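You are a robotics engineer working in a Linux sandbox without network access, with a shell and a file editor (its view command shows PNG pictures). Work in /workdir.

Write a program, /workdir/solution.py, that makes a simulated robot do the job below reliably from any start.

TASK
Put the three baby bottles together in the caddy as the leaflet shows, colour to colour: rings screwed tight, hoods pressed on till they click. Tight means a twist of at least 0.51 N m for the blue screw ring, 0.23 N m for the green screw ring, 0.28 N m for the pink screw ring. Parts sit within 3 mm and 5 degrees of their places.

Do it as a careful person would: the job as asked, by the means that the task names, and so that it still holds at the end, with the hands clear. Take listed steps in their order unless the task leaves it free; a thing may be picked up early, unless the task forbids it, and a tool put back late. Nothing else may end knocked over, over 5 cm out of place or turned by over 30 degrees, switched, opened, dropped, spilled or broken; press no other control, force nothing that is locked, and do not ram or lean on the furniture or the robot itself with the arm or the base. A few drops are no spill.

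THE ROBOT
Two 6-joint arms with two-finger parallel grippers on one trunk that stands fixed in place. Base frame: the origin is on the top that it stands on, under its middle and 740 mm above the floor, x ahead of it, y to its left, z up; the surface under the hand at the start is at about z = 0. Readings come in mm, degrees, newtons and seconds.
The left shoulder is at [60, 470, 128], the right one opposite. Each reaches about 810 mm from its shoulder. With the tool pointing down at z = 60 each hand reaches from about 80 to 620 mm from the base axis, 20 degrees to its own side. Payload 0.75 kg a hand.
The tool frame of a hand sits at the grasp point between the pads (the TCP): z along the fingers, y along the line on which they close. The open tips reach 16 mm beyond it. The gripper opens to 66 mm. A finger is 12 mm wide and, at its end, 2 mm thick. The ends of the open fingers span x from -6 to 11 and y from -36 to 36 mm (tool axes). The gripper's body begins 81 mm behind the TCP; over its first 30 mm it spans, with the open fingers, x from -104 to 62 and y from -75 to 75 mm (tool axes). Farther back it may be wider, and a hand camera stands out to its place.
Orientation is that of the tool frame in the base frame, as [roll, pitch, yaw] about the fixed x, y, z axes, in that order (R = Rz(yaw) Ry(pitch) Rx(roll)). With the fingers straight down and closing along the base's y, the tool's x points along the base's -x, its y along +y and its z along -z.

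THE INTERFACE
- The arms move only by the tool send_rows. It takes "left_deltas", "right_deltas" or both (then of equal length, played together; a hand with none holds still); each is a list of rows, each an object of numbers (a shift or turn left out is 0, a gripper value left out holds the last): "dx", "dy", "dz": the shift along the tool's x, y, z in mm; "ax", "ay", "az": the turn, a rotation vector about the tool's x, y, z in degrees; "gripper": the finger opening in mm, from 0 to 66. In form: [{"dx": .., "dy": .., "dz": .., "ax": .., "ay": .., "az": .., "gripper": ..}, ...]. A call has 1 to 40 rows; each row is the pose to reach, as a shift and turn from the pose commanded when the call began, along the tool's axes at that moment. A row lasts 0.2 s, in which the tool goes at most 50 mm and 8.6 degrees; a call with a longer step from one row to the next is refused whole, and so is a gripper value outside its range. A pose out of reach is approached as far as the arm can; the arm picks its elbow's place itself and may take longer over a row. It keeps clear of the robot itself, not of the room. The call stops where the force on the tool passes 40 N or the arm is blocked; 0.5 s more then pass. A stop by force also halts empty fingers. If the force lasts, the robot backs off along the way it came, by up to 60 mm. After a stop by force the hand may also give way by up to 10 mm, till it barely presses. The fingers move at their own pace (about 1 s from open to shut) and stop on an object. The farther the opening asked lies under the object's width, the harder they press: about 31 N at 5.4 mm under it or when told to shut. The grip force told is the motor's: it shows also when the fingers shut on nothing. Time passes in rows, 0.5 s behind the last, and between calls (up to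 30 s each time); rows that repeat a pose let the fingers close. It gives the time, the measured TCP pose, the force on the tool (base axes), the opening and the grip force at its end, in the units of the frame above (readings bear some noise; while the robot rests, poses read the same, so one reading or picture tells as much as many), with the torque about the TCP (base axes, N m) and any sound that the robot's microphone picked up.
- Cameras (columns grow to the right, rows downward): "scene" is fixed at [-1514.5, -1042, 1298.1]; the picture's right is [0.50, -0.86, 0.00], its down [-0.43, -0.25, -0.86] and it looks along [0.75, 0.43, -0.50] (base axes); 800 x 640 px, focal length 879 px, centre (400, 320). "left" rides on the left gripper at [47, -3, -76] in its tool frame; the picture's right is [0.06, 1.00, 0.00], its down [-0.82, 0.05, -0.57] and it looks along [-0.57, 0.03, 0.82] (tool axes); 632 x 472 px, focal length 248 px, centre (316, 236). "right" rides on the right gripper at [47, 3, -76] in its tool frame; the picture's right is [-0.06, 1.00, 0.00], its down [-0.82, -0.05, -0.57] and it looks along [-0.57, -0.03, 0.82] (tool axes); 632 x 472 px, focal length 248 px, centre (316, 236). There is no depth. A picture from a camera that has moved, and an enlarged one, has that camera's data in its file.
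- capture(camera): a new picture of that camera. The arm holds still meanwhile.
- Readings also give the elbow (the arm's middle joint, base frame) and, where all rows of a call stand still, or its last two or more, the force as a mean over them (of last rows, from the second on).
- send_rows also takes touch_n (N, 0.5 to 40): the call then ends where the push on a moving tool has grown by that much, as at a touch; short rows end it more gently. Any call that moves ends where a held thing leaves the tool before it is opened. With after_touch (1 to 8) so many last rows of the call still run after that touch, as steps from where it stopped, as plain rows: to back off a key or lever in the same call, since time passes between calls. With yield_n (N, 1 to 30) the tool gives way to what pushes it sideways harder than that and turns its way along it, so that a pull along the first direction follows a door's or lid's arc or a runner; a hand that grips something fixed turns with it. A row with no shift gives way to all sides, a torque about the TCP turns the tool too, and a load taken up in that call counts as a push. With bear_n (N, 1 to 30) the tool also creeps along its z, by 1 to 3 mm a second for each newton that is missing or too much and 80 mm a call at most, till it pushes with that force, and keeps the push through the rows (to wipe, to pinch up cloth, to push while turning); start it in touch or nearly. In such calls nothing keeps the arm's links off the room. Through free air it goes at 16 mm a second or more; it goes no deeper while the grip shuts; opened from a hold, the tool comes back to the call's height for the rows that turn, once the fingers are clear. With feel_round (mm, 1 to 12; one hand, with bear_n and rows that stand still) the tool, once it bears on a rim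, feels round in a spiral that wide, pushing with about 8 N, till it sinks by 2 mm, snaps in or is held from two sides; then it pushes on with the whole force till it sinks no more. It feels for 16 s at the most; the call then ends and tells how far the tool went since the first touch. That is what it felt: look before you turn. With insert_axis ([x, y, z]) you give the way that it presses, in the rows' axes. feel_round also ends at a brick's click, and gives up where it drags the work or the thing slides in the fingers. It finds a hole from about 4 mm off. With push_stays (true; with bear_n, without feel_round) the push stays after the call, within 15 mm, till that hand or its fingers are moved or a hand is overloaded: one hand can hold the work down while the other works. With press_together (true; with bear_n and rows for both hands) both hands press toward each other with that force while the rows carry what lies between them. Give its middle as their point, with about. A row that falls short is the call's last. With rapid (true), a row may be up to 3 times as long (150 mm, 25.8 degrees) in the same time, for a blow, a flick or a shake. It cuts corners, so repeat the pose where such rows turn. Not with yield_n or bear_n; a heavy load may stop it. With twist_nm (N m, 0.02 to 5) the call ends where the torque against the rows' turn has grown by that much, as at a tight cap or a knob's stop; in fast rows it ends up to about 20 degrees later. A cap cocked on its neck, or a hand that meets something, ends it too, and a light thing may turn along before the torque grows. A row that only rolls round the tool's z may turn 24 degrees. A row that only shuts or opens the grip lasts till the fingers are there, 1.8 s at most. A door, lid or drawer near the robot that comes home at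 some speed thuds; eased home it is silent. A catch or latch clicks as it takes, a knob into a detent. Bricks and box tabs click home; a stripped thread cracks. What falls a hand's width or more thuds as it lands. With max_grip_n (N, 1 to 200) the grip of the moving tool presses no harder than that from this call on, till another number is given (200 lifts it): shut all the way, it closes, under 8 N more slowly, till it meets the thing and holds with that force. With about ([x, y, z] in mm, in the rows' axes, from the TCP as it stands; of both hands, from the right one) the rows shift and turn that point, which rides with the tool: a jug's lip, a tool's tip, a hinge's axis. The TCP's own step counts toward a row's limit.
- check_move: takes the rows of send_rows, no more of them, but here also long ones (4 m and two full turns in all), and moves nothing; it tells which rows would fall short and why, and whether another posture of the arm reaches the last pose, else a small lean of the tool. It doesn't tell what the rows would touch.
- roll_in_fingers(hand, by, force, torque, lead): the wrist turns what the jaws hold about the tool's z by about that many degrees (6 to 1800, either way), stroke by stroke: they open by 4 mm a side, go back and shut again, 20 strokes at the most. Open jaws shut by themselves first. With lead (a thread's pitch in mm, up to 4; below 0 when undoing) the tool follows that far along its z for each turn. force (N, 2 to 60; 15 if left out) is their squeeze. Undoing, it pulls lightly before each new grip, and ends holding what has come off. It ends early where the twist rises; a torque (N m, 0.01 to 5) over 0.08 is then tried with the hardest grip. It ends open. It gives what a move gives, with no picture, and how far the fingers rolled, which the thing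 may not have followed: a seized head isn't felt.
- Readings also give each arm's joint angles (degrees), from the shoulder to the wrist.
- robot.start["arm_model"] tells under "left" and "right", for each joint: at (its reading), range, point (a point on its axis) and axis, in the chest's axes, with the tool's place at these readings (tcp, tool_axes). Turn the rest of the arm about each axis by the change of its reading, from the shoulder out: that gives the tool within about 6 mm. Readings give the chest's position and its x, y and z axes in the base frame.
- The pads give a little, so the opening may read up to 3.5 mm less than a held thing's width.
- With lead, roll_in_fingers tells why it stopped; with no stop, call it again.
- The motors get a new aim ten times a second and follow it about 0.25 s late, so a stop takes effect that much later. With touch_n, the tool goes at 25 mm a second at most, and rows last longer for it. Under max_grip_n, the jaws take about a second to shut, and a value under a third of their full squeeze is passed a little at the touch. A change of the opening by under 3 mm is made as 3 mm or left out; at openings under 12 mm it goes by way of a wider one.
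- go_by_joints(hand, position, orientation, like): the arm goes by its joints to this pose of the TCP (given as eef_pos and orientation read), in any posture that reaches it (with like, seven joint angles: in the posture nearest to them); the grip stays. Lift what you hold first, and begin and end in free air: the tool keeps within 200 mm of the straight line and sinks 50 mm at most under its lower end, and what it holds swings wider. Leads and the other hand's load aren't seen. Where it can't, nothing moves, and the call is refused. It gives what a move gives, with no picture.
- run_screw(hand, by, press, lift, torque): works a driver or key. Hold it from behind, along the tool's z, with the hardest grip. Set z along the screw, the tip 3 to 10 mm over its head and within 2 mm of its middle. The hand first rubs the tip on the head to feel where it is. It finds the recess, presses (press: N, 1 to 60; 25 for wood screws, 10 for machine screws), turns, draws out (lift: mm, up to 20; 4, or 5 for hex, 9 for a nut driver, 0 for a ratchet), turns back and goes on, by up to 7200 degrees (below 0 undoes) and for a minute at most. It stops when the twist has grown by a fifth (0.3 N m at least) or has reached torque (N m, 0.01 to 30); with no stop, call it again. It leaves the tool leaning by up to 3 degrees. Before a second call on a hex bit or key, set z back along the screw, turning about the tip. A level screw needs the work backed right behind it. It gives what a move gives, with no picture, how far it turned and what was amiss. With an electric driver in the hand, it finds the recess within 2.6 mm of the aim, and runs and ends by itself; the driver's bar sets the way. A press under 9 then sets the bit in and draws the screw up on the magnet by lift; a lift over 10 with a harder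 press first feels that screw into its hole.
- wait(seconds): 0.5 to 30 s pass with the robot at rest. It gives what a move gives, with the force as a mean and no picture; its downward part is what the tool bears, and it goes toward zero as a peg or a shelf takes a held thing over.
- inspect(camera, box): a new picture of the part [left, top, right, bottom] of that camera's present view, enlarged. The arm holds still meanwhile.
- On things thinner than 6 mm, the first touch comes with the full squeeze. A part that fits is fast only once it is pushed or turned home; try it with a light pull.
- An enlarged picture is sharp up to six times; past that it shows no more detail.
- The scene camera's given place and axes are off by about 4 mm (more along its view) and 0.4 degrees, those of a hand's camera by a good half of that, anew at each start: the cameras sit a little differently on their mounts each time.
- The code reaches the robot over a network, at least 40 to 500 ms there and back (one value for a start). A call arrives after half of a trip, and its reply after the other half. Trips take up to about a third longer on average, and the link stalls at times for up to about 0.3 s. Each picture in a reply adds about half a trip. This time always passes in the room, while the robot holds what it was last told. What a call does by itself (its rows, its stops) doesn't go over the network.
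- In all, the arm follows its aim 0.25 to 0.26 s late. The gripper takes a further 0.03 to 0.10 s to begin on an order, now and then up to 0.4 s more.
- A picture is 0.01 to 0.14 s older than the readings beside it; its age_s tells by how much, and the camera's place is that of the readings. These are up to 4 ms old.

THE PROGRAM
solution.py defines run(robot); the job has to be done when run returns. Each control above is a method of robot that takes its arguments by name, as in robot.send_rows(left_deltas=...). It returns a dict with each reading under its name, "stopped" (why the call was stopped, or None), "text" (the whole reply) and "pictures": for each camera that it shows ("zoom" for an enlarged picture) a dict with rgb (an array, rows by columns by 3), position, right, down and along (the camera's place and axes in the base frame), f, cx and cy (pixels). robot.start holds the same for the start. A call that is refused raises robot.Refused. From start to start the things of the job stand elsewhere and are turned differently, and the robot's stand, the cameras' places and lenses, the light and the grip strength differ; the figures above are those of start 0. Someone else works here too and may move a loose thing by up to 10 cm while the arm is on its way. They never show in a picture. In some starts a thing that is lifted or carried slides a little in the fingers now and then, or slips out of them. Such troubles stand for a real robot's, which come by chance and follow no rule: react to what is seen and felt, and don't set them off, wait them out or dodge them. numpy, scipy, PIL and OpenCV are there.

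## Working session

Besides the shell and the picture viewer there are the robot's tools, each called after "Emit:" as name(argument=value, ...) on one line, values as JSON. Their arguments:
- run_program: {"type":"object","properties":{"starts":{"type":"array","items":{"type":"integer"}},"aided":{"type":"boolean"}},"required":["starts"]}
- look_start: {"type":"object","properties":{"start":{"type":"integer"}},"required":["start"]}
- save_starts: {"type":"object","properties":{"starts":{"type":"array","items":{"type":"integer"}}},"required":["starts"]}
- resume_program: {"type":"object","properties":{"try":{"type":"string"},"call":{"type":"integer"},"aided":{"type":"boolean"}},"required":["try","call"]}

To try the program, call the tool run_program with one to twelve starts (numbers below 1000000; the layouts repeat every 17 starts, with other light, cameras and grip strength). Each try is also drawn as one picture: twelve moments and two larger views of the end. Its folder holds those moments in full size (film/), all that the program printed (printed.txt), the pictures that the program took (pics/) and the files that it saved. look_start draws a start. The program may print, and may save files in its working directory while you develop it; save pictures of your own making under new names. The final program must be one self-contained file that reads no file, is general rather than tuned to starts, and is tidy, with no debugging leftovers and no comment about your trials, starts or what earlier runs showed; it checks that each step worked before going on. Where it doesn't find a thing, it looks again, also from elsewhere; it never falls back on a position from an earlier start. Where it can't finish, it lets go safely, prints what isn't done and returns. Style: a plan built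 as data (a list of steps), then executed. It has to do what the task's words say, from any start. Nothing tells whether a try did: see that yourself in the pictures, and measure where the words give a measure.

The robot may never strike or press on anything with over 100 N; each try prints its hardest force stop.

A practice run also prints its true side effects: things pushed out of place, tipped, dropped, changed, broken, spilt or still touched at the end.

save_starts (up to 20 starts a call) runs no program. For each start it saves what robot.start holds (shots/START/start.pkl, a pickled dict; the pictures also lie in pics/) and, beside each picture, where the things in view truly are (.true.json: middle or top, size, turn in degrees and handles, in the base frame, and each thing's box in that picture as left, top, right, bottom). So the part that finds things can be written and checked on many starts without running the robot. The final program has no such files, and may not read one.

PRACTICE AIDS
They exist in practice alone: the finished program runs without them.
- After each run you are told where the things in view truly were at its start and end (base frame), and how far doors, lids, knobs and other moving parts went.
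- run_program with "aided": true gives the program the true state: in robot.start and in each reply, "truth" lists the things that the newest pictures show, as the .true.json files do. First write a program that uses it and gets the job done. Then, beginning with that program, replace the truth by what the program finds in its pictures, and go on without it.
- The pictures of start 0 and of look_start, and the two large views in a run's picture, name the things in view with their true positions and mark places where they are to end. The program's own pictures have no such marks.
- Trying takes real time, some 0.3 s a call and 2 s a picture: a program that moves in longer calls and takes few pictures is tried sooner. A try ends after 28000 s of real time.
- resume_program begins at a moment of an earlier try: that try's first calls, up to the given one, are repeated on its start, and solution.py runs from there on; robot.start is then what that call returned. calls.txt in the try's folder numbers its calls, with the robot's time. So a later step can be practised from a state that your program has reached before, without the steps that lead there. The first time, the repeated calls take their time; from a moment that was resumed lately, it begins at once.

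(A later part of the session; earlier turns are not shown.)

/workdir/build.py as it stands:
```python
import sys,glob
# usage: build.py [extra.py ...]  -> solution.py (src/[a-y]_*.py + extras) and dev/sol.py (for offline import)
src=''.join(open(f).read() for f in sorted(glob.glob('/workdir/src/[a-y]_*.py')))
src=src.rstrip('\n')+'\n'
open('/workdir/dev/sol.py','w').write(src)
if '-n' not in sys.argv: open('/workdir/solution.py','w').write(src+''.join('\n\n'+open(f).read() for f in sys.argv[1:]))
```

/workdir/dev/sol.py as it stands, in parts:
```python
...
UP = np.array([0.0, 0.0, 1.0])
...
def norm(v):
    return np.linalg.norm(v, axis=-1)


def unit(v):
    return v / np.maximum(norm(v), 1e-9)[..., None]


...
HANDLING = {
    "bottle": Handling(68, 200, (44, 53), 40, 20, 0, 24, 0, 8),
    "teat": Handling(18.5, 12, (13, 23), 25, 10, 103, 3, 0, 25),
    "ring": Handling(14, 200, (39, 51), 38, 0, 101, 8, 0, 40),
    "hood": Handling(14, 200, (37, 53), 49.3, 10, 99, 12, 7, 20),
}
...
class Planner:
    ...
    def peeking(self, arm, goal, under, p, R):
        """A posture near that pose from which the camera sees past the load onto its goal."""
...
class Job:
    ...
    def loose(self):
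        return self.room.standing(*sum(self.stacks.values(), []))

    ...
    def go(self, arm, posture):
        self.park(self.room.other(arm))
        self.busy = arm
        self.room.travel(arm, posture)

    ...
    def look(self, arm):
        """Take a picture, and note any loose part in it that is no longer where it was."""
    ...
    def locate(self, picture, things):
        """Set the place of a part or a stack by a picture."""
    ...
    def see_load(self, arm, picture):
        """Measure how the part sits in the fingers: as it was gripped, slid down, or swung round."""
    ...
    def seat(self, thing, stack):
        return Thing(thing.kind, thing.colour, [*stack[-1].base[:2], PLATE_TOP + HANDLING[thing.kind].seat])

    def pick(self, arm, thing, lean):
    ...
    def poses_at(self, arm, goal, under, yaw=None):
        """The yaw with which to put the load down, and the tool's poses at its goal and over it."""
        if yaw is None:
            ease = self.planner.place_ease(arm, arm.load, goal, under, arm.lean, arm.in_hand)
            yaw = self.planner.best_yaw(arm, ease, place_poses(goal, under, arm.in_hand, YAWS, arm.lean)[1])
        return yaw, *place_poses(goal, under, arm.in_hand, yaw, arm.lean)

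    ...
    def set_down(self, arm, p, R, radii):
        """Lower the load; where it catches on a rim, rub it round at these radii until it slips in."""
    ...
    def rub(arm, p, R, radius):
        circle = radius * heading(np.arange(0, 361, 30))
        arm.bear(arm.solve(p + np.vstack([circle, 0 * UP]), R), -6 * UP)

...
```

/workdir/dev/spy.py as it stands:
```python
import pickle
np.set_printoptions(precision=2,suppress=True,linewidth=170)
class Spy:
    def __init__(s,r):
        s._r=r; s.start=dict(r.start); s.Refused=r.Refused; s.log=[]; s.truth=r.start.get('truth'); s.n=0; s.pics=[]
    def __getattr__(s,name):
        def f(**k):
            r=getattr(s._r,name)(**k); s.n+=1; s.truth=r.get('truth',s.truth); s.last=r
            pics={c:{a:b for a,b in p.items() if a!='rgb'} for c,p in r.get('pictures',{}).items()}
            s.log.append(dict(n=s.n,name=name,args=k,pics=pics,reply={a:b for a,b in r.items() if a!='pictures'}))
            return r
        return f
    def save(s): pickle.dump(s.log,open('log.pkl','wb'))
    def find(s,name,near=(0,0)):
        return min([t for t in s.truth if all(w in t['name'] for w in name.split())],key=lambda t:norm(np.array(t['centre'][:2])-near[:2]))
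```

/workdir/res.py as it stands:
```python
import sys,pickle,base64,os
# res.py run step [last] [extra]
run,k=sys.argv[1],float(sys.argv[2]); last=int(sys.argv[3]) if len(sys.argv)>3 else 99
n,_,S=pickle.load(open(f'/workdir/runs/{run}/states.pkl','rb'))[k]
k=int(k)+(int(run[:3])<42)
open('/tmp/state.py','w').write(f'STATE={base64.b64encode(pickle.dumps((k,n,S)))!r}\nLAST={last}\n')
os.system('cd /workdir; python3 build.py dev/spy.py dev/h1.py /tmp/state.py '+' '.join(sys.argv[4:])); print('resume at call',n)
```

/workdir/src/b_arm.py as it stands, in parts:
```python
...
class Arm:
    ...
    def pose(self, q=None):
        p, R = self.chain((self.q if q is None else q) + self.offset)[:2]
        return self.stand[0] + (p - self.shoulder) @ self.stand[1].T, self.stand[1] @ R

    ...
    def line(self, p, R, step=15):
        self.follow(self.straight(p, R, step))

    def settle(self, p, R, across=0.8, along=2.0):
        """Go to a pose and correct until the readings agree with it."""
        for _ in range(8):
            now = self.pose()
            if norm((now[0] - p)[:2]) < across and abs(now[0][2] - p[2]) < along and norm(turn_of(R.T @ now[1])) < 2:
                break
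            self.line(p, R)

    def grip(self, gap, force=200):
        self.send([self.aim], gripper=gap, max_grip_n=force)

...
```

```bash
cd /workdir && sed -i 's/(\.\*?)\\\]/([^\\]]*)\\]/g' dev/t31.py && python3 dev/t31.py 046 050 051
```

```text
046_start122 213 l lean -40 err [ 0.5 -0.9] rel [ 0.4  0.2  0.8] load [ 2.3  0.2 -0.9] bottle [ 2.7  0.4 -0.1] sup 0.95 0.72 pick [-3.6  0.5] tilt 0
046_start119 156 l lean -30 err [-1.0 -0.1] rel [-1.0  0.0  0.3] load [-5.1  1.8 -0.4] bottle [-6.1  1.8 -0.1] sup 0.62 0.91 pick [-5.1  0.6] tilt 0
046_start125 186 l lean -20 err [ 0.2  1.0] rel [-0.6  0.4  0.2] load [-1.7  0.5 -0.6] bottle [-2.4  0.9 -0.4] sup 0.74 1.00 pick [-2.9 -1.8] tilt 0
046_start131 179 l lean -20 err [-1.3 -1.6] rel [-0.9 -0.3  0.2] load [-2.8  0.3 -0.6] bottle [-3.7  0.0 -0.4] sup 0.79 0.99 pick [ 0.5 -0.4] tilt 0
050_start142 187 l lean -20 err [-0.2 -1.0] rel [-0.2 -0.8 -0.4] load [ 0.0  2.2  0.3] bottle [-0.2  1.4 -0.1] sup 0.86 0.88 pick [-2.3 -0.8] tilt 0
050_start148 197 l lean -20 err [ 0.6  0.8] rel [-0.8 -0.8  0.1] load [-1.4  1.0 -0.1] bottle [-2.2  0.2  0.0] sup 0.89 0.90 pick [ 1.0 -1.6] tilt 0
051_start159 179 l lean -20 err [ 0.0  0.0] rel [-0.4 -0.4  6.0] load [ 0.1  3.3 -6.0] bottle [-0.3  2.9  0.0] sup 0.72 0.91 pick [-3.1 -0.2] tilt 0
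046_start119 182 l lean  10 err [ 0.9  1.1] rel [ 0.1 -0.4 -0.6] load [-1.3 -4.2  0.3] bottle [-1.1 -4.6 -0.3] sup 0.60 0.91 pick [-3.9 -2.9] tilt 0
046_start122 163 l lean  10 err [-2.3  2.0] rel [-1.5  0.4  2.1] load [-1.3 -0.3 -2.4] bottle [-2.8  0.1 -0.3] sup 0.71 0.87 pick [-2.0 -2.0] tilt 0
046_start122 188 l lean  10 err [-2.2  0.5] rel [-1.5  0.8  2.3] load [-1.3 -1.1 -2.4] bottle [-2.9 -0.3 -0.1] sup 0.62 0.96 pick [-3.4 -2.6] tilt 0
046_start125 212 l lean  10 err [-0.9  0.4] rel [-0.0  0.4  1.2] load [-0.8 -1.9 -1.3] bottle [-0.9 -1.5 -0.1] sup 0.60 0.97 pick [-2.4  1.0] tilt 0
046_start127 213 l lean  10 err [-0.6  0.8] rel [-2.4  0.5  2.5] load [ 5.5  2.6 -2.9] bottle [ 3.1  3.1 -0.4] sup 0.67 1.00 pick [ 7.5  5.0] tilt 0
046_start131 212 l lean  10 err [-1.3  1.8] rel [-0.5  1.0  1.6] load [ 2.3 -0.1 -1.7] bottle [ 1.8  0.8 -0.1] sup 0.66 1.00 pick [-0.1 -1.3] tilt 0
046_start132 178 l lean  10 err [ 0.0  0.0] rel [-1.0  0.0  0.3] load [ 0.5 -0.9 -0.6] bottle [-0.5 -0.9 -0.3] sup 0.62 1.00 pick [ 0.2 -1.2] tilt 0
046_start132 204 l lean  10 err [ 2.2 -0.5] rel [-0.1 -0.3  0.0] load [-0.3 -0.0 -0.3] bottle [-0.4 -0.3 -0.3] sup 0.73 1.00 pick [-1.3 -0.6] tilt 0
050_start136 227 l lean  10 err [ 1.0  0.1] rel [-0.1  0.2 -0.1] load [-0.8 -5.2  0.0] bottle [-0.9 -5.0 -0.1] sup 0.79 1.00 pick [-3.7 -2.4] tilt 0
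050_start137 153 r lean  10 err [-1.0  0.3] rel [-0.3  0.9  2.0] load [-2.3 -5.6 -2.1] bottle [-2.7 -4.6 -0.1] sup 0.86 0.91 pick [-5.1 -3.8] tilt 0
050_start138 170 l lean  10 err [-0.6 -0.8] rel [ 0.2 -0.8  0.6] load [-0.4 -3.6 -0.7] bottle [-0.2 -4.3 -0.1] sup 0.90 0.95 pick [ 0.2 -3.1] tilt 0
050_start138 194 l lean  10 err [ 0.0  0.0] rel [ 0.6 -0.5  0.4] load [-1.4 -3.6 -0.6] bottle [-0.7 -4.1 -0.2] sup 0.87 1.00 pick [-1.5 -3.0] tilt 0
050_start140 184 l lean  10 err [ 0.0 -1.0] rel [-0.7 -0.3  0.4] load [ 6.6  0.5 -0.3] bottle [ 5.9  0.2  0.1] sup 0.89 0.94 pick [ 6.2 -1.0] tilt 0
050_start140 209 l lean  10 err [ 0.0  0.0] rel [-1.1 -0.3  0.6] load [ 6.6 -0.8 -0.6] bottle [ 5.5 -1.1  0.0] sup 0.81 1.00 pick [ 4.8 -4.4] tilt 0
050_start142 214 l lean  10 err [-1.7  1.1] rel [-2.7 -0.4  1.9] load [ 2.5 -1.3 -1.9] bottle [-0.1 -1.7  0.0] sup 0.89 0.93 pick [-1.5 -3.6] tilt 0
050_start148 229 l lean  10 err [-2.2 -0.3] rel [-2.1  0.8  1.1] load [ 4.2 -1.2 -1.1] bottle [ 2.2 -0.4  0.0] sup 0.80 1.00 pick [ 1.2 -0.2] tilt 0
051_start141 159 l lean  10 err [-0.1  1.0] rel [ 0.1 -0.3 -0.2] load [-3.2 -7.8  0.1] bottle [-3.1 -8.1 -0.1] sup 0.87 0.91 pick [ 1.0 -5.7] tilt 0
051_start141 183 l lean  10 err [-1.5  1.3] rel [-1.8 -0.5  1.1] load [ 3.9 -6.4 -1.2] bottle [ 2.1 -6.9 -0.1] sup 0.92 0.90 pick [  2.8 -11.2] tilt 0
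051_start141 209 l lean  10 err [ 0.9 -0.4] rel [-1.4 -0.2  0.7] load [-4.5 -3.3 -0.6] bottle [-5.9 -3.5  0.1] sup 0.93 1.00 pick [ -4.0 -12.6] tilt 0
051_start143 155 r lean  10 err [-1.7  1.4] rel [-1.3 -0.2  1.3] load [ 1.2 -3.3 -1.2] bottle [-0.1 -3.5  0.1] sup 0.91 0.90 pick [ 0.4 -3.2] tilt 0
051_start143 180 r lean  10 err [ 0.5  1.3] rel [ 0.7 -0.4 -1.3] load [-0.5 -2.8  1.4] bottle [ 0.3 -3.3  0.1] sup 0.89 1.00 pick [ 2.3 -2.4] tilt 0
051_start145 154 l lean  10 err [-1.2  0.8] rel [-1.0  0.7  0.9] load [ 2.2 -6.0 -0.9] bottle [ 1.2 -5.3  0.0] sup 0.85 0.93 pick [ 4.0 -4.3] tilt 0
051_start146 150 r lean  10 err [-2.0  0.0] rel [-1.1  0.3  1.8] load [ 1.0 -1.0 -1.8] bottle [-0.1 -0.7  0.0] sup 0.90 0.94 pick [ 0.1 -0.7] tilt 0
051_start159 212 l lean  10 err [ 0.9 -0.4] rel [-0.6  0.5  1.1] load [-1.4  0.2 -1.0] bottle [-2.0  0.6  0.1] sup 0.86 0.85 pick [-2.9  3.6] tilt 0
046_start119 208 l lean  20 err [-4.4  0.7] rel [-3.3 -0.9  1.6] load [ 4.9 -3.5 -1.9] bottle [ 1.6 -4.5 -0.3] sup 0.57 0.78 pick [-1.2 -2.7] tilt 36
046_start125 162 l lean  20 err [-1.7 -1.4] rel [-1.6 -0.3  1.3] load [ 3.1 -1.5 -1.1] bottle [ 1.4 -1.7  0.2] sup 0.82 0.90 pick [ 2.4 -2.1] tilt 0
046_start127 187 l lean  20 err [ 0.0  0.0] rel [-2.7 -0.4  1.5] load [ 5.9  2.5 -1.7] bottle [ 3.2  2.0 -0.2] sup 0.74 0.97 pick [-3.0 -2.9] tilt 0
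046_start131 155 l lean  20 err [-0.5 -0.9] rel [-0.9 -0.5  0.8] load [ 0.3 -2.5 -0.9] bottle [-0.5 -3.0 -0.1] sup 0.74 0.90 pick [ 0.3 -0.9] tilt 0
046_start132 154 l lean  20 err [-0.6  1.3] rel [-2.4 -0.3  1.0] load [ 2.8 -0.1 -1.0] bottle [ 0.4 -0.4  0.0] sup 0.78 0.83 pick [ 1.0 -0.2] tilt 0
050_start136 164 l lean  20 err [-3.6  2.2] rel [-2.9  0.3  1.7] load [ 7.2  0.2 -1.8] bottle [ 4.3  0.6 -0.1] sup 0.75 0.82 pick [ 6.1  1.5] tilt 35
050_start136 252 l lean  20 err [-2.2  0.4] rel [-2.7  0.1  0.7] load [ 4.6 -3.7 -1.0] bottle [ 1.9 -3.6 -0.3] sup 0.79 0.81 pick [-0.2 -3.5] tilt 0
050_start140 160 l lean  20 err [-0.1 -1.0] rel [ 0.1 -0.7  0.0] load [ 6.4 -0.8  0.2] bottle [ 6.5 -1.6  0.2] sup 0.81 0.84 pick [ 6.2  0.1] tilt 0
050_start142 163 l lean  20 err [ 0.4  0.9] rel [-1.4  0.6  1.1] load [ 2.9 -0.9 -0.9] bottle [ 1.5 -0.3  0.2] sup 0.98 0.87 pick [ 2.3 -1.2] tilt 0
050_start148 170 l lean  20 err [-0.8 -1.2] rel [-1.0  0.8 -0.2] load [ 4.0 -2.5  0.3] bottle [ 3.0 -1.6  0.1] sup 0.88 0.83 pick [ 3.1 -0.6] tilt 0
051_start145 178 l lean  20 err [-1.2  0.8] rel [-1.7  1.0  0.8] load [ 3.4 -6.2 -0.7] bottle [ 1.7 -5.2  0.1] sup 0.80 0.83 pick [ 1.3 -4.8] tilt 0
051_start146 175 l lean  20 err [-1.0 -0.0] rel [ 0.0 -0.8  0.9] load [ 0.6 -0.1 -1.1] bottle [ 0.6 -0.9 -0.2] sup 0.78 0.88 pick [ 2.0  0.2] tilt 0
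051_start146 202 l lean  20 err [-2.0  2.3] rel [-0.4  0.8  0.7] load [ 1.3  0.2 -0.9] bottle [ 0.8  1.0 -0.2] sup 0.93 0.76 pick [ 0.6 -0.9] tilt 0
051_start159 154 l lean  20 err [ 0.8  1.8] rel [-0.8  0.7  1.9] load [ 2.3 -1.8 -1.8] bottle [ 1.5 -1.1  0.1] sup 0.96 0.78 pick [ 2.2 -2.1] tilt 0
046_start127 155 r lean  30 err [-3.0 -2.7] rel [-0.3  0.4  0.6] load [-0.2 -0.3 -0.7] bottle [-0.5  0.1 -0.1] sup 0.71 0.83 pick [-4.4 -2.7] tilt 0
050_start137 253 l lean  30 err [-1.2 -0.8] rel [-2.0 -0.4  0.9] load [ 5.3  4.2 -0.8] bottle [ 3.3  3.8  0.1] sup 0.71 0.81 pick [ 5.5  5.7] tilt 0
050_start138 220 l lean  30 err [ 0.0  0.0] rel [ 0.0 -0.6 -0.2] load [ 0.9 -4.2  0.3] bottle [ 0.9 -4.8  0.1] sup 0.81 0.68 pick [-4.2 -0.5] tilt 0
051_start145 203 l lean  30 err [-3.5 -0.9] rel [-3.6 -1.6  0.2] load [ 1.5 -4.5 -0.2] bottle [-2.1 -6.0  0.0] sup 0.82 0.74 pick [ 1.2 -5.1] tilt 42
050_start137 183 l lean  40 err [-4.1 -0.9] rel [-4.6  0.5 -0.1] load [ 8.8  2.6 -0.1] bottle [ 4.1  3.2 -0.2] sup 0.58 0.53 pick [ 5.1  5.6] tilt 45
051_start147 168 l lean  40 err [-5.2 -1.2] rel [-5.3 -0.0  0.0] load [ 3.8  0.3  0.5] bottle [-1.5  0.3  0.5] sup 0.86 0.88 pick [ 3.4 -0.9] tilt 73
051_start143 215 l lean  50 err [-2.4  3.5] rel [-1.8 -0.3  1.7] load [ 1.7  4.3 -2.6] bottle [-0.1  4.0 -0.9] sup 0.94 0.44 pick [-4.8  6.2] tilt 0
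```

```bash
cd /workdir && cat > dev/x2.py <<'EOF'
def fetch_x(self, kind, stack):
    g=self.robot
    for force,errs in SET:
      for e in errs:
        if not self.arms[0].load:
            HANDLING['teat']=HANDLING['teat']._replace(squeeze=force,gaps=(3,24))
            thing = min((t for t in self.loose() if t.kind == kind),key=lambda t: norm(t.base - stack[0].base))
            arm=self.arms[0]; self.pick(arm, thing, LEAN)
            before=self.seat(thing,stack); yaw,_,over=self.poses_at(arm,before,stack)
            self.go(arm, self.planner.peeking(arm, before, stack, *over))
            picture=self.look(arm); self.see_load(arm,picture); self.locate(picture,stack)
            goal=self.seat(thing,stack); _,(p,R),over=self.poses_at(arm,goal,stack,yaw)
            arm.line(*over); arm.settle(over[0]-12*UP,R,2,4)
        arm.grip(0,force)
        fw=unit(np.cross(R[:,1],UP)); fw*=np.sign(-fw@R[:,0]); M=np.array([fw,np.cross(UP,fw),UP])
        def state(s):
            t,b=g.find('teat',goal.base),g.find(stack[0].colour+' baby'); d=np.array(t['centre'])-b['centre']
            print('   ',s,'off',(M@d).round(1),'tilt',t['tilt'],'btilt',b['tilt'],'F',arm.force,'gap',arm.gap); return d,t['tilt']
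        print('SET',force,e)
        arm.settle(p+10*UP,R,0.8,3); d,_=state('over')
        p=p-(d-e*fw+(p-arm.pose()[0]))*[1,1,0]
        arm.settle(p+10*UP,R,0.8,3); state('aimed')
        self.set_down(arm,p,R,[1.5,2.5,3.5]); state('down')
        self.rub(arm,p,R,3); _,tilt=state('rubbed')
        arm.line(p+10*UP,R); _,tilt=state('up')
        if tilt>12: raise SystemExit
    raise SystemExit
Job.fetch=fetch_x
SET=[(200,[0,-3,3,-4,4,-5,5,-6]),(20,[-3,3,-4,4,-5])]
LEAN=20
PAD=0
WHO=()
EOF
python3 res.py 050_start136 4 5 dev/x2.py
```

```text
resume at call 139
```

Emit:
resume_program(try="050_start136", call=139, aided=true)

```text
start 136: the program ran to its end; ended at 294 s after 37 calls; force stops 0; side effects: bb teat1 is still touched; picture: runs/052_start136/film.png
truly, at the start (base frame, mm): bottle caddy middle [179.0, 64.0, 17.0], turned -94.0 degrees; blue baby bottle middle [404.0, -413.0, 53.0], turned -61.0 degrees; bottle teat middle [111.0, 308.0, 20.0], turned -172.0 degrees; green baby bottle middle [567.0, -233.0, 53.0], turned -55.0 degrees; bottle teat middle [437.0, 55.0, 20.0], turned -22.0 degrees; pink baby bottle middle [398.0, -95.0, 53.0], turned 84.0 degrees; bottle teat middle [416.0, 457.0, 20.0], turned 168.0 degrees; blue screw ring middle [321.0, 123.0, 8.0], turned -83.0 degrees; blue bottle hood middle [328.0, -192.0, 26.0], turned 133.0 degrees; green screw ring middle [330.0, 293.0, 8.0], turned 136.0 degrees; green bottle hood middle [241.0, -318.0, 26.0], turned 53.0 degrees; pink screw ring middle [215.0, 333.0, 8.0], turned -87.0 degrees; pink bottle hood middle [88.0, -339.0, 26.0], turned -56.0 degrees; baby bottle leaflet middle [641.0, 96.0, 133.0], turned -94.0 degrees
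truly, at the end (base frame, mm): bottle caddy middle [178.0, 63.0, 17.0], turned -94.0 degrees; blue baby bottle middle [185.0, 147.0, 63.0], turned 10.0 degrees; bottle teat middle [186.0, 146.0, 142.0], turned -154.0 degrees; green baby bottle middle [179.0, 64.0, 63.0], turned 15.0 degrees; bottle teat middle [437.0, 55.0, 20.0], turned -22.0 degrees; pink baby bottle middle [172.0, -20.0, 63.0], turned 93.0 degrees; bottle teat middle [416.0, 457.0, 20.0], turned 168.0 degrees; blue screw ring middle [321.0, 123.0, 8.0], turned -83.0 degrees; blue bottle hood middle [328.0, -192.0, 26.0], turned 133.0 degrees; green bottle hood middle [241.0, -318.0, 26.0], turned 53.0 degrees; pink screw ring middle [215.0, 333.0, 8.0], turned -87.0 degrees; pink bottle hood middle [88.0, -339.0, 26.0], turned -56.0 degrees
== 4 put ['teat', 'blue'] n=139 real 0
  [146] fit teat locate sup 0.86 seen 1.00 d [-0.7  0.  -0.1] -> [105.5 310.3  19.4] tilt 0.0 | [111.0, 308.0, 20.0] yaw -172.0 tilt 0
  [149] fit teat locate sup 0.81 seen 1.00 d [-0.3 -0.2 -0.1] -> [105.1 310.1  19.4] tilt 0.0 | [111.0, 308.0, 20.0] yaw -172.0 tilt 0
  [155] picked teat left lean 20 gap 15.2 | [110.0, 306.0, 55.0] yaw -176.0 tilt 1
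  [158] fit teat see_load sup 0.82 seen 0.67 d [ 0.3 -0.2 -0.1] -> [192.2 173.8 183.3] tilt 0.9 | [198.0, 173.0, 183.0] yaw -156.0 tilt 0
  [158] fit teat see_load sup 0.77 seen 0.69 d [-0.8  0.3  1.4] -> [191.1 174.3 182.3] tilt 1.4 | [198.0, 173.0, 183.0] yaw -156.0 tilt 0
  [158] fit teat see_load sup 0.68 seen 0.68 d [-1.5  0.9  1.4] -> [190.4 174.9 179.8] tilt 0.4 | [198.0, 173.0, 183.0] yaw -156.0 tilt 0
  [158] fit teat see_load sup 0.49 seen 0.80 d [ 1.3 -0.9 -0.9] -> [193.2 173.1 174.9] tilt 1.0 | [198.0, 173.0, 183.0] yaw -156.0 tilt 0
  [158] fit teat see_load sup 0.53 seen 0.82 d [ 0.6 -0.8 -0.5] -> [192.5 173.2 172.9] tilt 0.5 | [198.0, 173.0, 183.0] yaw -156.0 tilt 0
  [158] load [192.2 173.8 183.3] tilt 0.9 gap 15.2
  [158] fit bottle locate sup 0.76 seen 0.86 d [-0.2 -0.7  0.1] -> [180.2 148.5  62.9] tilt 0.3 | [185.0, 148.0, 63.0] yaw 9.0 tilt 0
SET 200 0
    over off [-1.6  1.5 79. ] tilt 1 btilt 0 F [ 2.3 -3.7  0.5] gap 15.2
    aimed off [ 0.  0. 80.] tilt 0 btilt 0 F [ 5.7 -9.  -1.3] gap 15.2
  [167] down 3 at [179.  148.9 114.9] F [ 0.  -1.3  5.2] | [184.0, 147.0, 135.0] yaw -156.0 tilt 1
  [168] down 2 at [179.4 148.  112.7] F [ 4.2 -6.1 16.2] | [185.0, 146.0, 132.0] yaw -156.0 tilt 1
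    down off [-0.7  1.9 69. ] tilt 1 btilt 0 F [ 4.2 -6.1 16.2] gap 15.2
    rubbed off [ 1.5  1.6 70. ] tilt 1 btilt 0 F [ 6.7 -8.5  3.6] gap 15.2
    up off [ 0.  0. 81.] tilt 1 btilt 0 F [-0.2 -0.1 -7. ] gap 15.2
SET 200 -3
    over off [ 0.  0. 81.] tilt 1 btilt 0 F [ 0.3 -0.8 -5.9] gap 15.2
    aimed off [-2.2  0.3 80. ] tilt 1 btilt 0 F [-6.1  9.2 -3.1] gap 15.2
  [173] down 3 at [183.1 149.3 115.9] F [ 0.6 -1.4 10.4] | [188.0, 147.0, 135.0] yaw -155.0 tilt 1
  [174] down 2 at [181.9 148.8 112.2] F [ 2.4 -2.7 12.4] | [186.0, 147.0, 133.0] yaw -154.0 tilt 12
    down off [ 0.  0. 70.] tilt 12 btilt 1 F [ 2.4 -2.7 12.4] gap 15.2
    rubbed off [ 0.  0. 67.] tilt 15 btilt 2 F [ 6.9 -9.6  4.4] gap 15.2
    up off [-1.3  0.6 79. ] tilt 15 btilt 0 F [ 0.6  0.1 -7.1] gap 15.2

RESULT 4 calls 176 real 132 []
```

```bash
cd /workdir; wc -l src/*.py; cat src/a_geometry.py src/b_arm.py
```

```text
  191 src/a_geometry.py
  237 src/b_arm.py
  127 src/c_room.py
  257 src/d_vision.py
  168 src/e_survey.py
  638 src/f_job.py
   36 src/g_plan.py
 1654 total
"""Put three baby bottles together in their caddy.

Both hands first look over the table; those pictures locate the parts and calibrate the arms.
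Then the steps of PLAN run in the leaflet's order, each guided and checked by close pictures.
Lengths are in mm, angles in degrees.
"""
from collections import namedtuple
from contextlib import suppress
from itertools import islice, product

import cv2
import numpy as np
from scipy.optimize import least_squares
from scipy.spatial.transform import Rotation

COLOURS = ("blue", "green", "pink")
TIGHT_NM = {"blue": 0.51, "green": 0.23, "pink": 0.28}
UP = np.array([0.0, 0.0, 1.0])

# Every part is round: its section as (radius, height) corners, running anticlockwise.
SECTIONS = {
    "bottle": [(0, 0), (22.3, 0), (24.7, 2.8), (24.7, 82), (17, 93), (17.5, 96), (17.5, 102),
               (17, 105.7), (0, 105.7)],
    "teat": [(0, 0), (13, 0), (13, 2.5), (17, 2.5), (17, 4.8), (12.4, 4.8), (12.4, 17.5),
             (10.8, 20), (5.1, 27.6), (5.1, 35.6), (2.8, 38), (0, 39)],
    "ring": [(24.3, 0), (24.3, 3.8), (22.2, 4.3), (22.2, 15), (21.2, 16), (13, 16), (13, 14),
             (18.5, 14), (18.5, 0), (24.3, 0)],
    "hood": [(0, 0), (25.6, 0), (25.6, 20), (17.6, 48.6), (16.1, 50.2), (0, 50.2)],
    "cup": [(26, 0), (30, 0), (30, 24), (28, 24), (26, 22), (26, 0)],
}
# The tilts of its axis at which each part can rest on the table.
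RESTS = {"bottle": (0, 90), "teat": (0, 111), "ring": (0, 100, 180), "hood": (0, 90, 106, 180), "cup": (0,)}
PLATE_TOP = 10.0
CUP_PITCH = 84.0


class Trouble(Exception):
    """A step went wrong in a way that a new attempt may mend."""


# ---------------------------------------------------------------- geometry

def norm(v):
    return np.linalg.norm(v, axis=-1)


def unit(v):
    return v / np.maximum(norm(v), 1e-9)[..., None]


def spin(axis, degrees):
    """Rotation matrices about x, y or z (0, 1, 2), for one angle or an array of them."""
    angle = np.radians(degrees)
    i, j = (axis + 1) % 3, (axis + 2) % 3
    R = np.zeros(np.shape(angle) + (3, 3))
    R[..., axis, axis] = 1
    R[..., i, i] = R[..., j, j] = np.cos(angle)
    R[..., j, i] = np.sin(angle)
    R[..., i, j] = -np.sin(angle)
    return R


def turn(vector):
    return Rotation.from_rotvec(vector, degrees=True).as_matrix()


def turn_of(R):
    return Rotation.from_matrix(R).as_rotvec(degrees=True)


def angle_between(a, b):
    return np.degrees(np.arccos(np.clip(np.sum(a * b, -1), -1, 1)))


def swing(a, b):
    """The shortest rotation that takes direction a to direction b."""
    axis = np.cross(a, b)
    return turn(unit(axis if norm(axis) > 1e-9 else np.roll(a, 1)) * angle_between(a, b))


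def heading(yaw):
    return spin(2, yaw)[..., 0]


def pointing(yaw, lean):
    """Tool orientation: fingers down, then leant to point along yaw, the camera behind them."""
    return spin(2, yaw) @ spin(1, 180.0 - np.asarray(lean))


def raster(section):
    """A section as a table of true and false, at four cells to the mm and with a blank border."""
    corners = np.round(np.array(section) * 4).astype(np.int32) + [0, 1]
    return cv2.fillPoly(np.zeros(corners.max(0)[::-1] + 2, np.uint8), [corners.astype(np.int32)], 1) > 0


SOLIDS = {kind: raster(section) for kind, section in SECTIONS.items()}


class Thing:
    """A round part, placed by the middle of its underside and its axis."""

    def __init__(self, kind, colour, base, axis=UP, dent=0 * UP):
        self.kind, self.colour = kind, colour
        self.base, self.axis = np.array(base, float), np.array(axis, float)
        self.dent = dent        # along which way, and by what share, the fingers flatten it
        self.section = np.array(SECTIONS[kind], float)
        self.radius, self.height = self.section.max(0)
        self.lost = self.clicked = False

    def __str__(self):
        return self.kind if self.kind == "teat" else f"{self.colour} {self.kind}"

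    def at(self, height):
        return self.base + height * self.axis

    @property
    def middle(self):
        return self.at(self.height / 2)

    @property
    def tilt(self):
        return angle_between(self.axis, UP)

    def put(self, like):
        self.base, self.axis, self.lost = like.base, like.axis, False

    def moved(self, shift, R=np.eye(3), about=0 * UP):
        base = about + R @ (self.base - about) + shift
        return Thing(self.kind, self.colour, base, R @ self.axis, R @ self.dent)

    def hides(self, eye, rays, within=np.inf):
        """Which of the sight lines meet it, before the distance within."""
        size = np.hypot(self.radius, self.height / 2)
        nearest = rays @ (self.middle - eye)
        near = (norm(eye + nearest[:, None] * rays - self.middle) < size) & (nearest > 0)
        t = nearest[near, None] + np.arange(-size, size, 1.0)
        start = eye - self.base
        z = start @ self.axis + t * (rays[near] @ self.axis)[:, None]
        r = np.sqrt(abs(start @ start + 2 * t * (rays[near] @ start)[:, None] + t * t - z * z))
        solid = SOLIDS[self.kind]
        cell = lambda x, count: np.clip(x, 0, count - 1).astype(int)
        met = solid[cell(4 * z + 1.5, solid.shape[0]), cell(4 * r + 0.5, solid.shape[1])]
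        near[near] = (met & (t < np.broadcast_to(within, near.shape)[near, None])).any(1)
        return near

    def outline(self, eye, step=2.0):
        """Points of its outline as seen from eye, and the outward direction at each."""
        frame = swing(UP, self.axis)
        e = (eye - self.base) @ frame
        far, side = norm(e[:2]) + 1e-6, np.degrees(np.arctan2(e[1], e[0]))
        corners, edges = self.section[:-1], np.diff(self.section, axis=0)
        normals = unit(edges[:, ::-1] * [1, -1])
        level = np.sum(normals * (corners - [0, e[2]]), 1)    # a face shows where the eye is beyond
        around = lambda rz, a: rz[..., :1] * heading(a) + rz[..., 1:] * UP
        points, outward = [], []
        for i, (corner, edge, normal) in enumerate(zip(corners, edges, normals)):
            if abs(normal[0] * far) > abs(level[i]):
                grazing = np.degrees(np.arccos(level[i] / (normal[0] * far)))
                start, end = around(self.section[i:i + 2], side + grazing)
                count = max(1, round(norm(np.cross(end - start, unit(start - e))) / step))
                along = corner + (np.arange(count)[:, None] + 0.5) / count * edge
                for angle in (side - grazing, side + grazing):
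                    points.append(around(along, angle))
                    outward.append(around(np.tile(normal, (count, 1)), angle))
            if corner[0] > 0 and edges[i - 1] @ normal > 0:
                a = np.linspace(0, 360, int(2 * np.pi * corner[0] / step), endpoint=False)
                shows = [normals[j, 0] * far * np.cos(np.radians(a - side)) > level[j] for j in (i - 1, i)]
                a = a[shows[0] != shows[1]]
                points.append(around(corner, a))
                across = unit(np.cross(heading(a + 90), points[-1] - e))
                outward.append(across * np.sign(np.sum(across * around(normal + normals[i - 1], a), 1))[:, None])
        points, outward = self.base + np.vstack(points) @ frame.T, np.vstack(outward) @ frame.T
        free = ~self.hides(eye, unit(points + 0.5 * outward - eye))
        points -= np.outer((points - self.base) @ unit(self.dent), self.dent)
        return points[free], outward[free]

    def posts(self):
        """Upright cylinders (x, y, radius, top) that enclose it."""
        if self.tilt > 20:
            return [(*self.at(h)[:2], self.radius + 4, self.at(h)[2] + self.radius)
                    for h in np.linspace(0.15, 0.85, 3) * self.height]
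        steps = {"bottle": [(25, 88), (18, 106)], "teat": [(17, 5), (12.5, 22), (6, 39)],
                 "cup": [(48, 0), (30.5, 24)]}.get(self.kind, [(self.radius, self.height)])
        return [(*self.at(h)[:2], r, self.at(h)[2]) for r, h in steps]


def resting(kind, colour, spot, tilt=0, yaw=0):
    """A part at rest with its middle over a spot of the table, its axis tilted toward yaw."""
    thing = Thing(kind, colour, 0 * UP, spin(2, yaw) @ spin(1, tilt) @ UP)
    lowest = (thing.section @ [-norm(thing.axis[:2]), thing.axis[2]]).min()
    return thing.moved(np.r_[(spot - thing.middle)[:2], PLATE_TOP * (kind == "cup") - lowest])

# ---------------------------------------------------------------- the arms

UPPER_ARM = np.array([59.6, 0.0, 300.0])
FOREARM, HAND = 300.0, 199.8
STRETCH = 602.0         # the wrist is sent no farther from the shoulder, or the elbow may fold through
JOINT_LOW = np.array([-64, -100, 27, -150, 20, -168.0])
JOINT_HIGH = np.array([75.3, 66, 155, 150, 122, 168.0])
JOINT_FRICTION = np.array([0.17, 0.45, 0.2, 0.13, 0.27, 0.22])   # degrees of lag
JOINT_BIAS = np.array([0, 0.3, -0.08, 0, 0, 0])
JOINT_STIFFNESS = np.array([3.7, 4.5, 6.0, 3.0, 1.5, 0.245])    # N m per degree
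OPEN = 66.0

# Balls (x, y, z, radius) in the tool frame; a finger's y counts from its pad.
FINGER_BALLS = np.array([(2.5, 1, 11, 5), (-2, 4, 0, 5), (7, 4, 0, 5), (-6, 7, -15, 7),
                         (11, 7, -15, 7), (-9, 10, -30, 10), (14, 10, -30, 10), (-12, 12, -47, 13),
                         (17, 12, -47, 13), (-12, 13, -66, 14), (17, 13, -66, 14)], float)
BODY_BALLS = np.array([(x, y, -91, 16) for x in (-8, 8) for y in (-61, -37, 37, 61)]
                      + [(x, y, -93, 17) for x in (-18, 18) for y in (-14, 14)]
                      + [(x, 0, z, 23) for x in (-55, -90) for z in (-114, -126)]
                      + [(51, 0, -86, 15), (0, 0, -125, 38), (0, 0, -160, 38)], float)


def hand_balls(gap):
    finger = FINGER_BALLS + [0, gap / 2, 0, 0]
    return np.vstack([finger, finger * [1, -1, 1, 1], BODY_BALLS])


class Arm:
    """One arm. Joint angles are always as the motors read them; poses are the true ones."""

    def __init__(self, robot, name):
        self.robot, self.name = robot, name
        self.side = -1 if name == "left" else 1
        self.shoulder = np.array([60.0, -470.0 * self.side, 128.0])
        self.offset = np.zeros(6)                   # true joint angles less their readings
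        self.stand = self.shoulder, np.eye(3)       # the shoulder's true place and turn
        self.wood, self.vividness = None, 1.0       # how its camera shows colours
        self.load = self.in_hand = None             # what it holds, and that in the tool frame
        self.in_step = False                        # whether the robot's commanded pose is known
        self.read(robot.start)
        self.aim = self.goal = self.q
        self.way = np.zeros(6)                      # which way each joint moved last
        self.trim = np.zeros(6)                     # how much more they lag than foreseen
        picture = robot.start["pictures"][name]
        p, R = self.chain(self.q)[:2]
        axes = np.array([picture[key] for key in ("right", "down", "along")]).T
        self.drawn_mount = R.T @ (picture["position"] - p), turn(turn_of(R.T @ axes))
        self.mount = self.drawn_mount
        self.focal, self.centre = picture["f"], np.array([picture["cx"], picture["cy"]])
        self.pixels = np.shape(picture["rgb"])[:2]

    # -- kinematics, for one posture or an array of them

    def chain(self, q):
        """Tool position and orientation, then a point on each joint's axis and that axis."""
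        R1 = spin(2, self.side * q[..., 0])
        R3 = R1 @ spin(1, q[..., 1] + q[..., 2])
        R4 = R3 @ spin(2, self.side * q[..., 3])
        R = R4 @ spin(1, q[..., 4]) @ spin(2, self.side * q[..., 5])
        elbow = self.shoulder + R1 @ spin(1, q[..., 1]) @ UPPER_ARM
        wrist = elbow + FOREARM * R3[..., 2]
        shoulder = np.broadcast_to(self.shoulder, elbow.shape)
        points = np.stack([shoulder, shoulder, elbow, wrist, wrist, wrist], -2)
        axes = np.stack([self.side * R1[..., 2], R1[..., 1], R1[..., 1], self.side * R3[..., 2],
                         R4[..., 1], self.side * R[..., 2]], -2)
        return wrist + HAND * R[..., 2], R, points, axes

    def unchain(self, p, R):
        """The joint angles of a tool pose; the arm is stretched toward one that is out of reach."""
        w, upper = p - HAND * R[..., 2] - self.shoulder, norm(UPPER_ARM)
        reach = np.clip(norm(w), 50, STRETCH)
        corner = lambda a, b, opposite: np.arccos((a * a + b * b - opposite ** 2) / (2 * a * b))
        up = np.arctan2(norm(w[..., :2]), w[..., 2]) - corner(upper, reach, FOREARM)
        fore = up + np.pi - corner(upper, FOREARM, reach)
        azimuth = np.arctan2(w[..., 1], w[..., 0])
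        second = up - np.arctan2(UPPER_ARM[0], UPPER_ARM[2])
        M = np.swapaxes(spin(2, np.degrees(azimuth)) @ spin(1, np.degrees(fore)), -1, -2) @ R
        return np.degrees(np.stack([
            self.side * azimuth, second, fore - second,
            self.side * np.arctan2(M[..., 1, 2], M[..., 0, 2]), np.arccos(np.clip(M[..., 2, 2], -1, 1)),
            self.side * np.arctan2(M[..., 2, 1], -M[..., 2, 0])], -1))

    def torques(self, q, force, at=None):
        """Joint torques (N m) of a force on the tool's point, or on the point at."""
        p, _, points, axes = self.chain(q)
        arms = (p if at is None else at)[..., None, :] - points
        return np.sum(np.cross(arms, force) * axes, -1) / 1000

    def weight(self, q):
        """Joint torques (N m) of the arm's own weight."""
        p, _, points, _ = self.chain(q)
        ends = points[..., 1, :], points[..., 2, :], points[..., 3, :], p
        return sum(self.torques(q, -9.81 * kg * UP, (a + b) / 2) * (np.arange(6) < joints)
                   for a, b, kg, joints in zip(ends, ends[1:], (1.2, 1.2, 0.9), (2, 3, 6)))

    def pose(self, q=None):
        p, R = self.chain((self.q if q is None else q) + self.offset)[:2]
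        return self.stand[0] + (p - self.shoulder) @ self.stand[1].T, self.stand[1] @ R

    def solve(self, p, R):
        return self.unchain(self.shoulder + (p - self.stand[0]) @ self.stand[1],
                            self.stand[1].T @ R) - self.offset

    def camera(self, p, R):
        return p + R @ self.mount[0], R @ self.mount[1]

    def balls(self, q, gap):
        """Centres and radii of balls that enclose the hand and the two links."""
        (p, R), points = self.pose(q), self.chain(q + self.offset)[2]
        hand = hand_balls(gap)
        centres = [p[..., None, :] + hand[:, :3] @ np.swapaxes(R, -1, -2)]
        for a, b in ((3, 2), (2, 1)):
            start, end = points[..., a:a + 1, :], points[..., b:b + 1, :]
            centres.append(start + (end - start) * np.linspace(0, 1, 6, endpoint=False)[:, None])
        return np.concatenate(centres, -2), np.r_[hand[:, 3], [42] * 12]

    # -- moving

    def read(self, reply):
        reading = lambda key: np.array(reply[f"{self.name}_{key}"], float)
        R = Rotation.from_euler("xyz", reading("orientation"), degrees=True).as_matrix()
        self.q = self.unchain(reading("eef_pos"), R)
        self.force, self.torque = reading("contact_force"), reading("torque")
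        self.gap = float(reading("finger_gap"))
        self.heard = str(reply.get("heard") or "")
        self.in_step &= abs(reading("joint angles")[3] - self.q[2]) < 12

    def lead(self, q, way):
        """How far the aim must lie beyond q for joints that move the given way (-1 to 1)."""
        weight = self.weight(q)
        return way * (JOINT_FRICTION + 0.07 * abs(weight)) - 0.11 * weight - JOINT_BIAS + self.trim

    def rows(self, aims, start):
        p0, R0 = self.chain(start)[:2]
        p, R = self.chain(np.array(aims))[:2]
        steps = np.c_[(p - p0) @ R0, turn_of(R0.T @ R)]
        for last, step in zip(steps[:, 3:], steps[1:, 3:]):
            if norm(step - last) > 180:     # count on beyond half a turn
                step -= 360 * unit(step)
        return [dict(zip(("dx", "dy", "dz", "ax", "ay", "az"), map(float, s))) for s in steps]

    def subdivide(self, path, mm, degrees):
        """The postures after path[0], with more put between so that the tool's steps are short."""
        out = []
        for a, b in zip(path, path[1:]):
            p, R = self.chain(np.linspace(a, b, 9))[:2]
            shift = 8 * norm(np.diff(p, axis=0)).max()
            twist = 8 * norm(turn_of(np.swapaxes(R[:-1], 1, 2) @ R[1:])).max()
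            count = int(max(shift / mm, twist / degrees)) + 1
            out += list(np.linspace(a, b, count + 1)[1:])
        return out

    def send(self, aims, gripper=None, **options):
        aims = self.subdivide([self.aim, *aims], 46, 8.2)
        for first in range(0, len(aims), 20):
            part = aims[first:first + 20]
            rows = self.rows(part, self.aim)
            if gripper is not None:
                rows = [dict(row, gripper=float(gripper)) for row in rows]
            reply = self.robot.send_rows(**{f"{self.name}_deltas": rows}, **options)
            self.read(reply)
            self.aim = part[-1]
            stop = reply["stopped"] or ("out of reach" in reply["text"] and "out of reach")
            if stop:
                self.aim, self.in_step = self.q, False
                raise Trouble(f"the {self.name} hand was stopped: {stop}")

    def bear(self, path, push=0 * UP, **options):
        """Go on from the last goal, wherever the tool is held back, and exert a push (N)."""
        aims = []
        for q in path:
            moving = np.clip(abs(q - self.goal) / 0.04, 0, 1)
            self.way = (1 - moving) * self.way + moving * np.sign(q - self.goal)
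            self.goal = q
            aims.append(q + self.lead(q, self.way) + self.torques(q, push) / JOINT_STIFFNESS)
        self.send(aims + aims[-1:], **options)

    def follow(self, path, **options):
        """Go through these postures in free air, and learn from where the joints come to rest."""
        self.goal = self.q
        self.bear(path, **options)
        self.trim = self.trim + 0.6 * np.clip(self.goal - self.q, -1.5, 1.5)
        self.goal = self.q

    def straight(self, p, R, step, start=None):
        """Postures along the straight line to a pose."""
        p0, R0 = start or self.pose()
        twist = turn_of(R0.T @ R)
        count = int(max(norm(p - p0) / step, norm(twist) / 6)) + 1
        t = np.arange(1, count + 1)[:, None] / count
        return self.solve(p0 + t * (p - p0), R0 @ turn(t * twist))

    def line(self, p, R, step=15):
        self.follow(self.straight(p, R, step))

    def settle(self, p, R, across=0.8, along=2.0):
        """Go to a pose and correct until the readings agree with it."""
        for _ in range(8):
            now = self.pose()
            if norm((now[0] - p)[:2]) < across and abs(now[0][2] - p[2]) < along and norm(turn_of(R.T @ now[1])) < 2:
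                break
            self.line(p, R)

    def grip(self, gap, force=200):
        self.send([self.aim], gripper=gap, max_grip_n=force)

    def relax(self):
        """Stop pushing, and stay where the tool is."""
        self.way, self.goal = np.zeros(6), self.q
        self.bear([self.q])

    def fall_in_step(self):
        """In free air: make the robot's commanded pose known again, as after a stop."""
        if self.in_step:
            return
        self.trim = self.way = np.zeros(6)
        aim = self.q + self.lead(self.q, 0)
        p, R = self.chain(aim)[:2]
        try:
            self.read(self.robot.go_by_joints(
                hand=self.name, position=p.tolist(), like=np.insert(aim, 2, 0).tolist(),
                orientation=Rotation.from_matrix(R).as_euler("xyz", degrees=True).tolist()))
        except self.robot.Refused:
            return
        self.aim, self.in_step = aim, True

    def allowed(self, path):
        """Ask the robot whether it would follow these postures."""
        path = self.subdivide([self.aim, *path], 60, 20)
        keep = np.unique(np.linspace(0, len(path) - 1, 40).round().astype(int))
        rows = self.rows([path[i] for i in keep], self.aim)
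        try:
            return "fall short" not in self.robot.check_move(**{f"{self.name}_deltas": rows})["text"]
        except self.robot.Refused:
            return True
```

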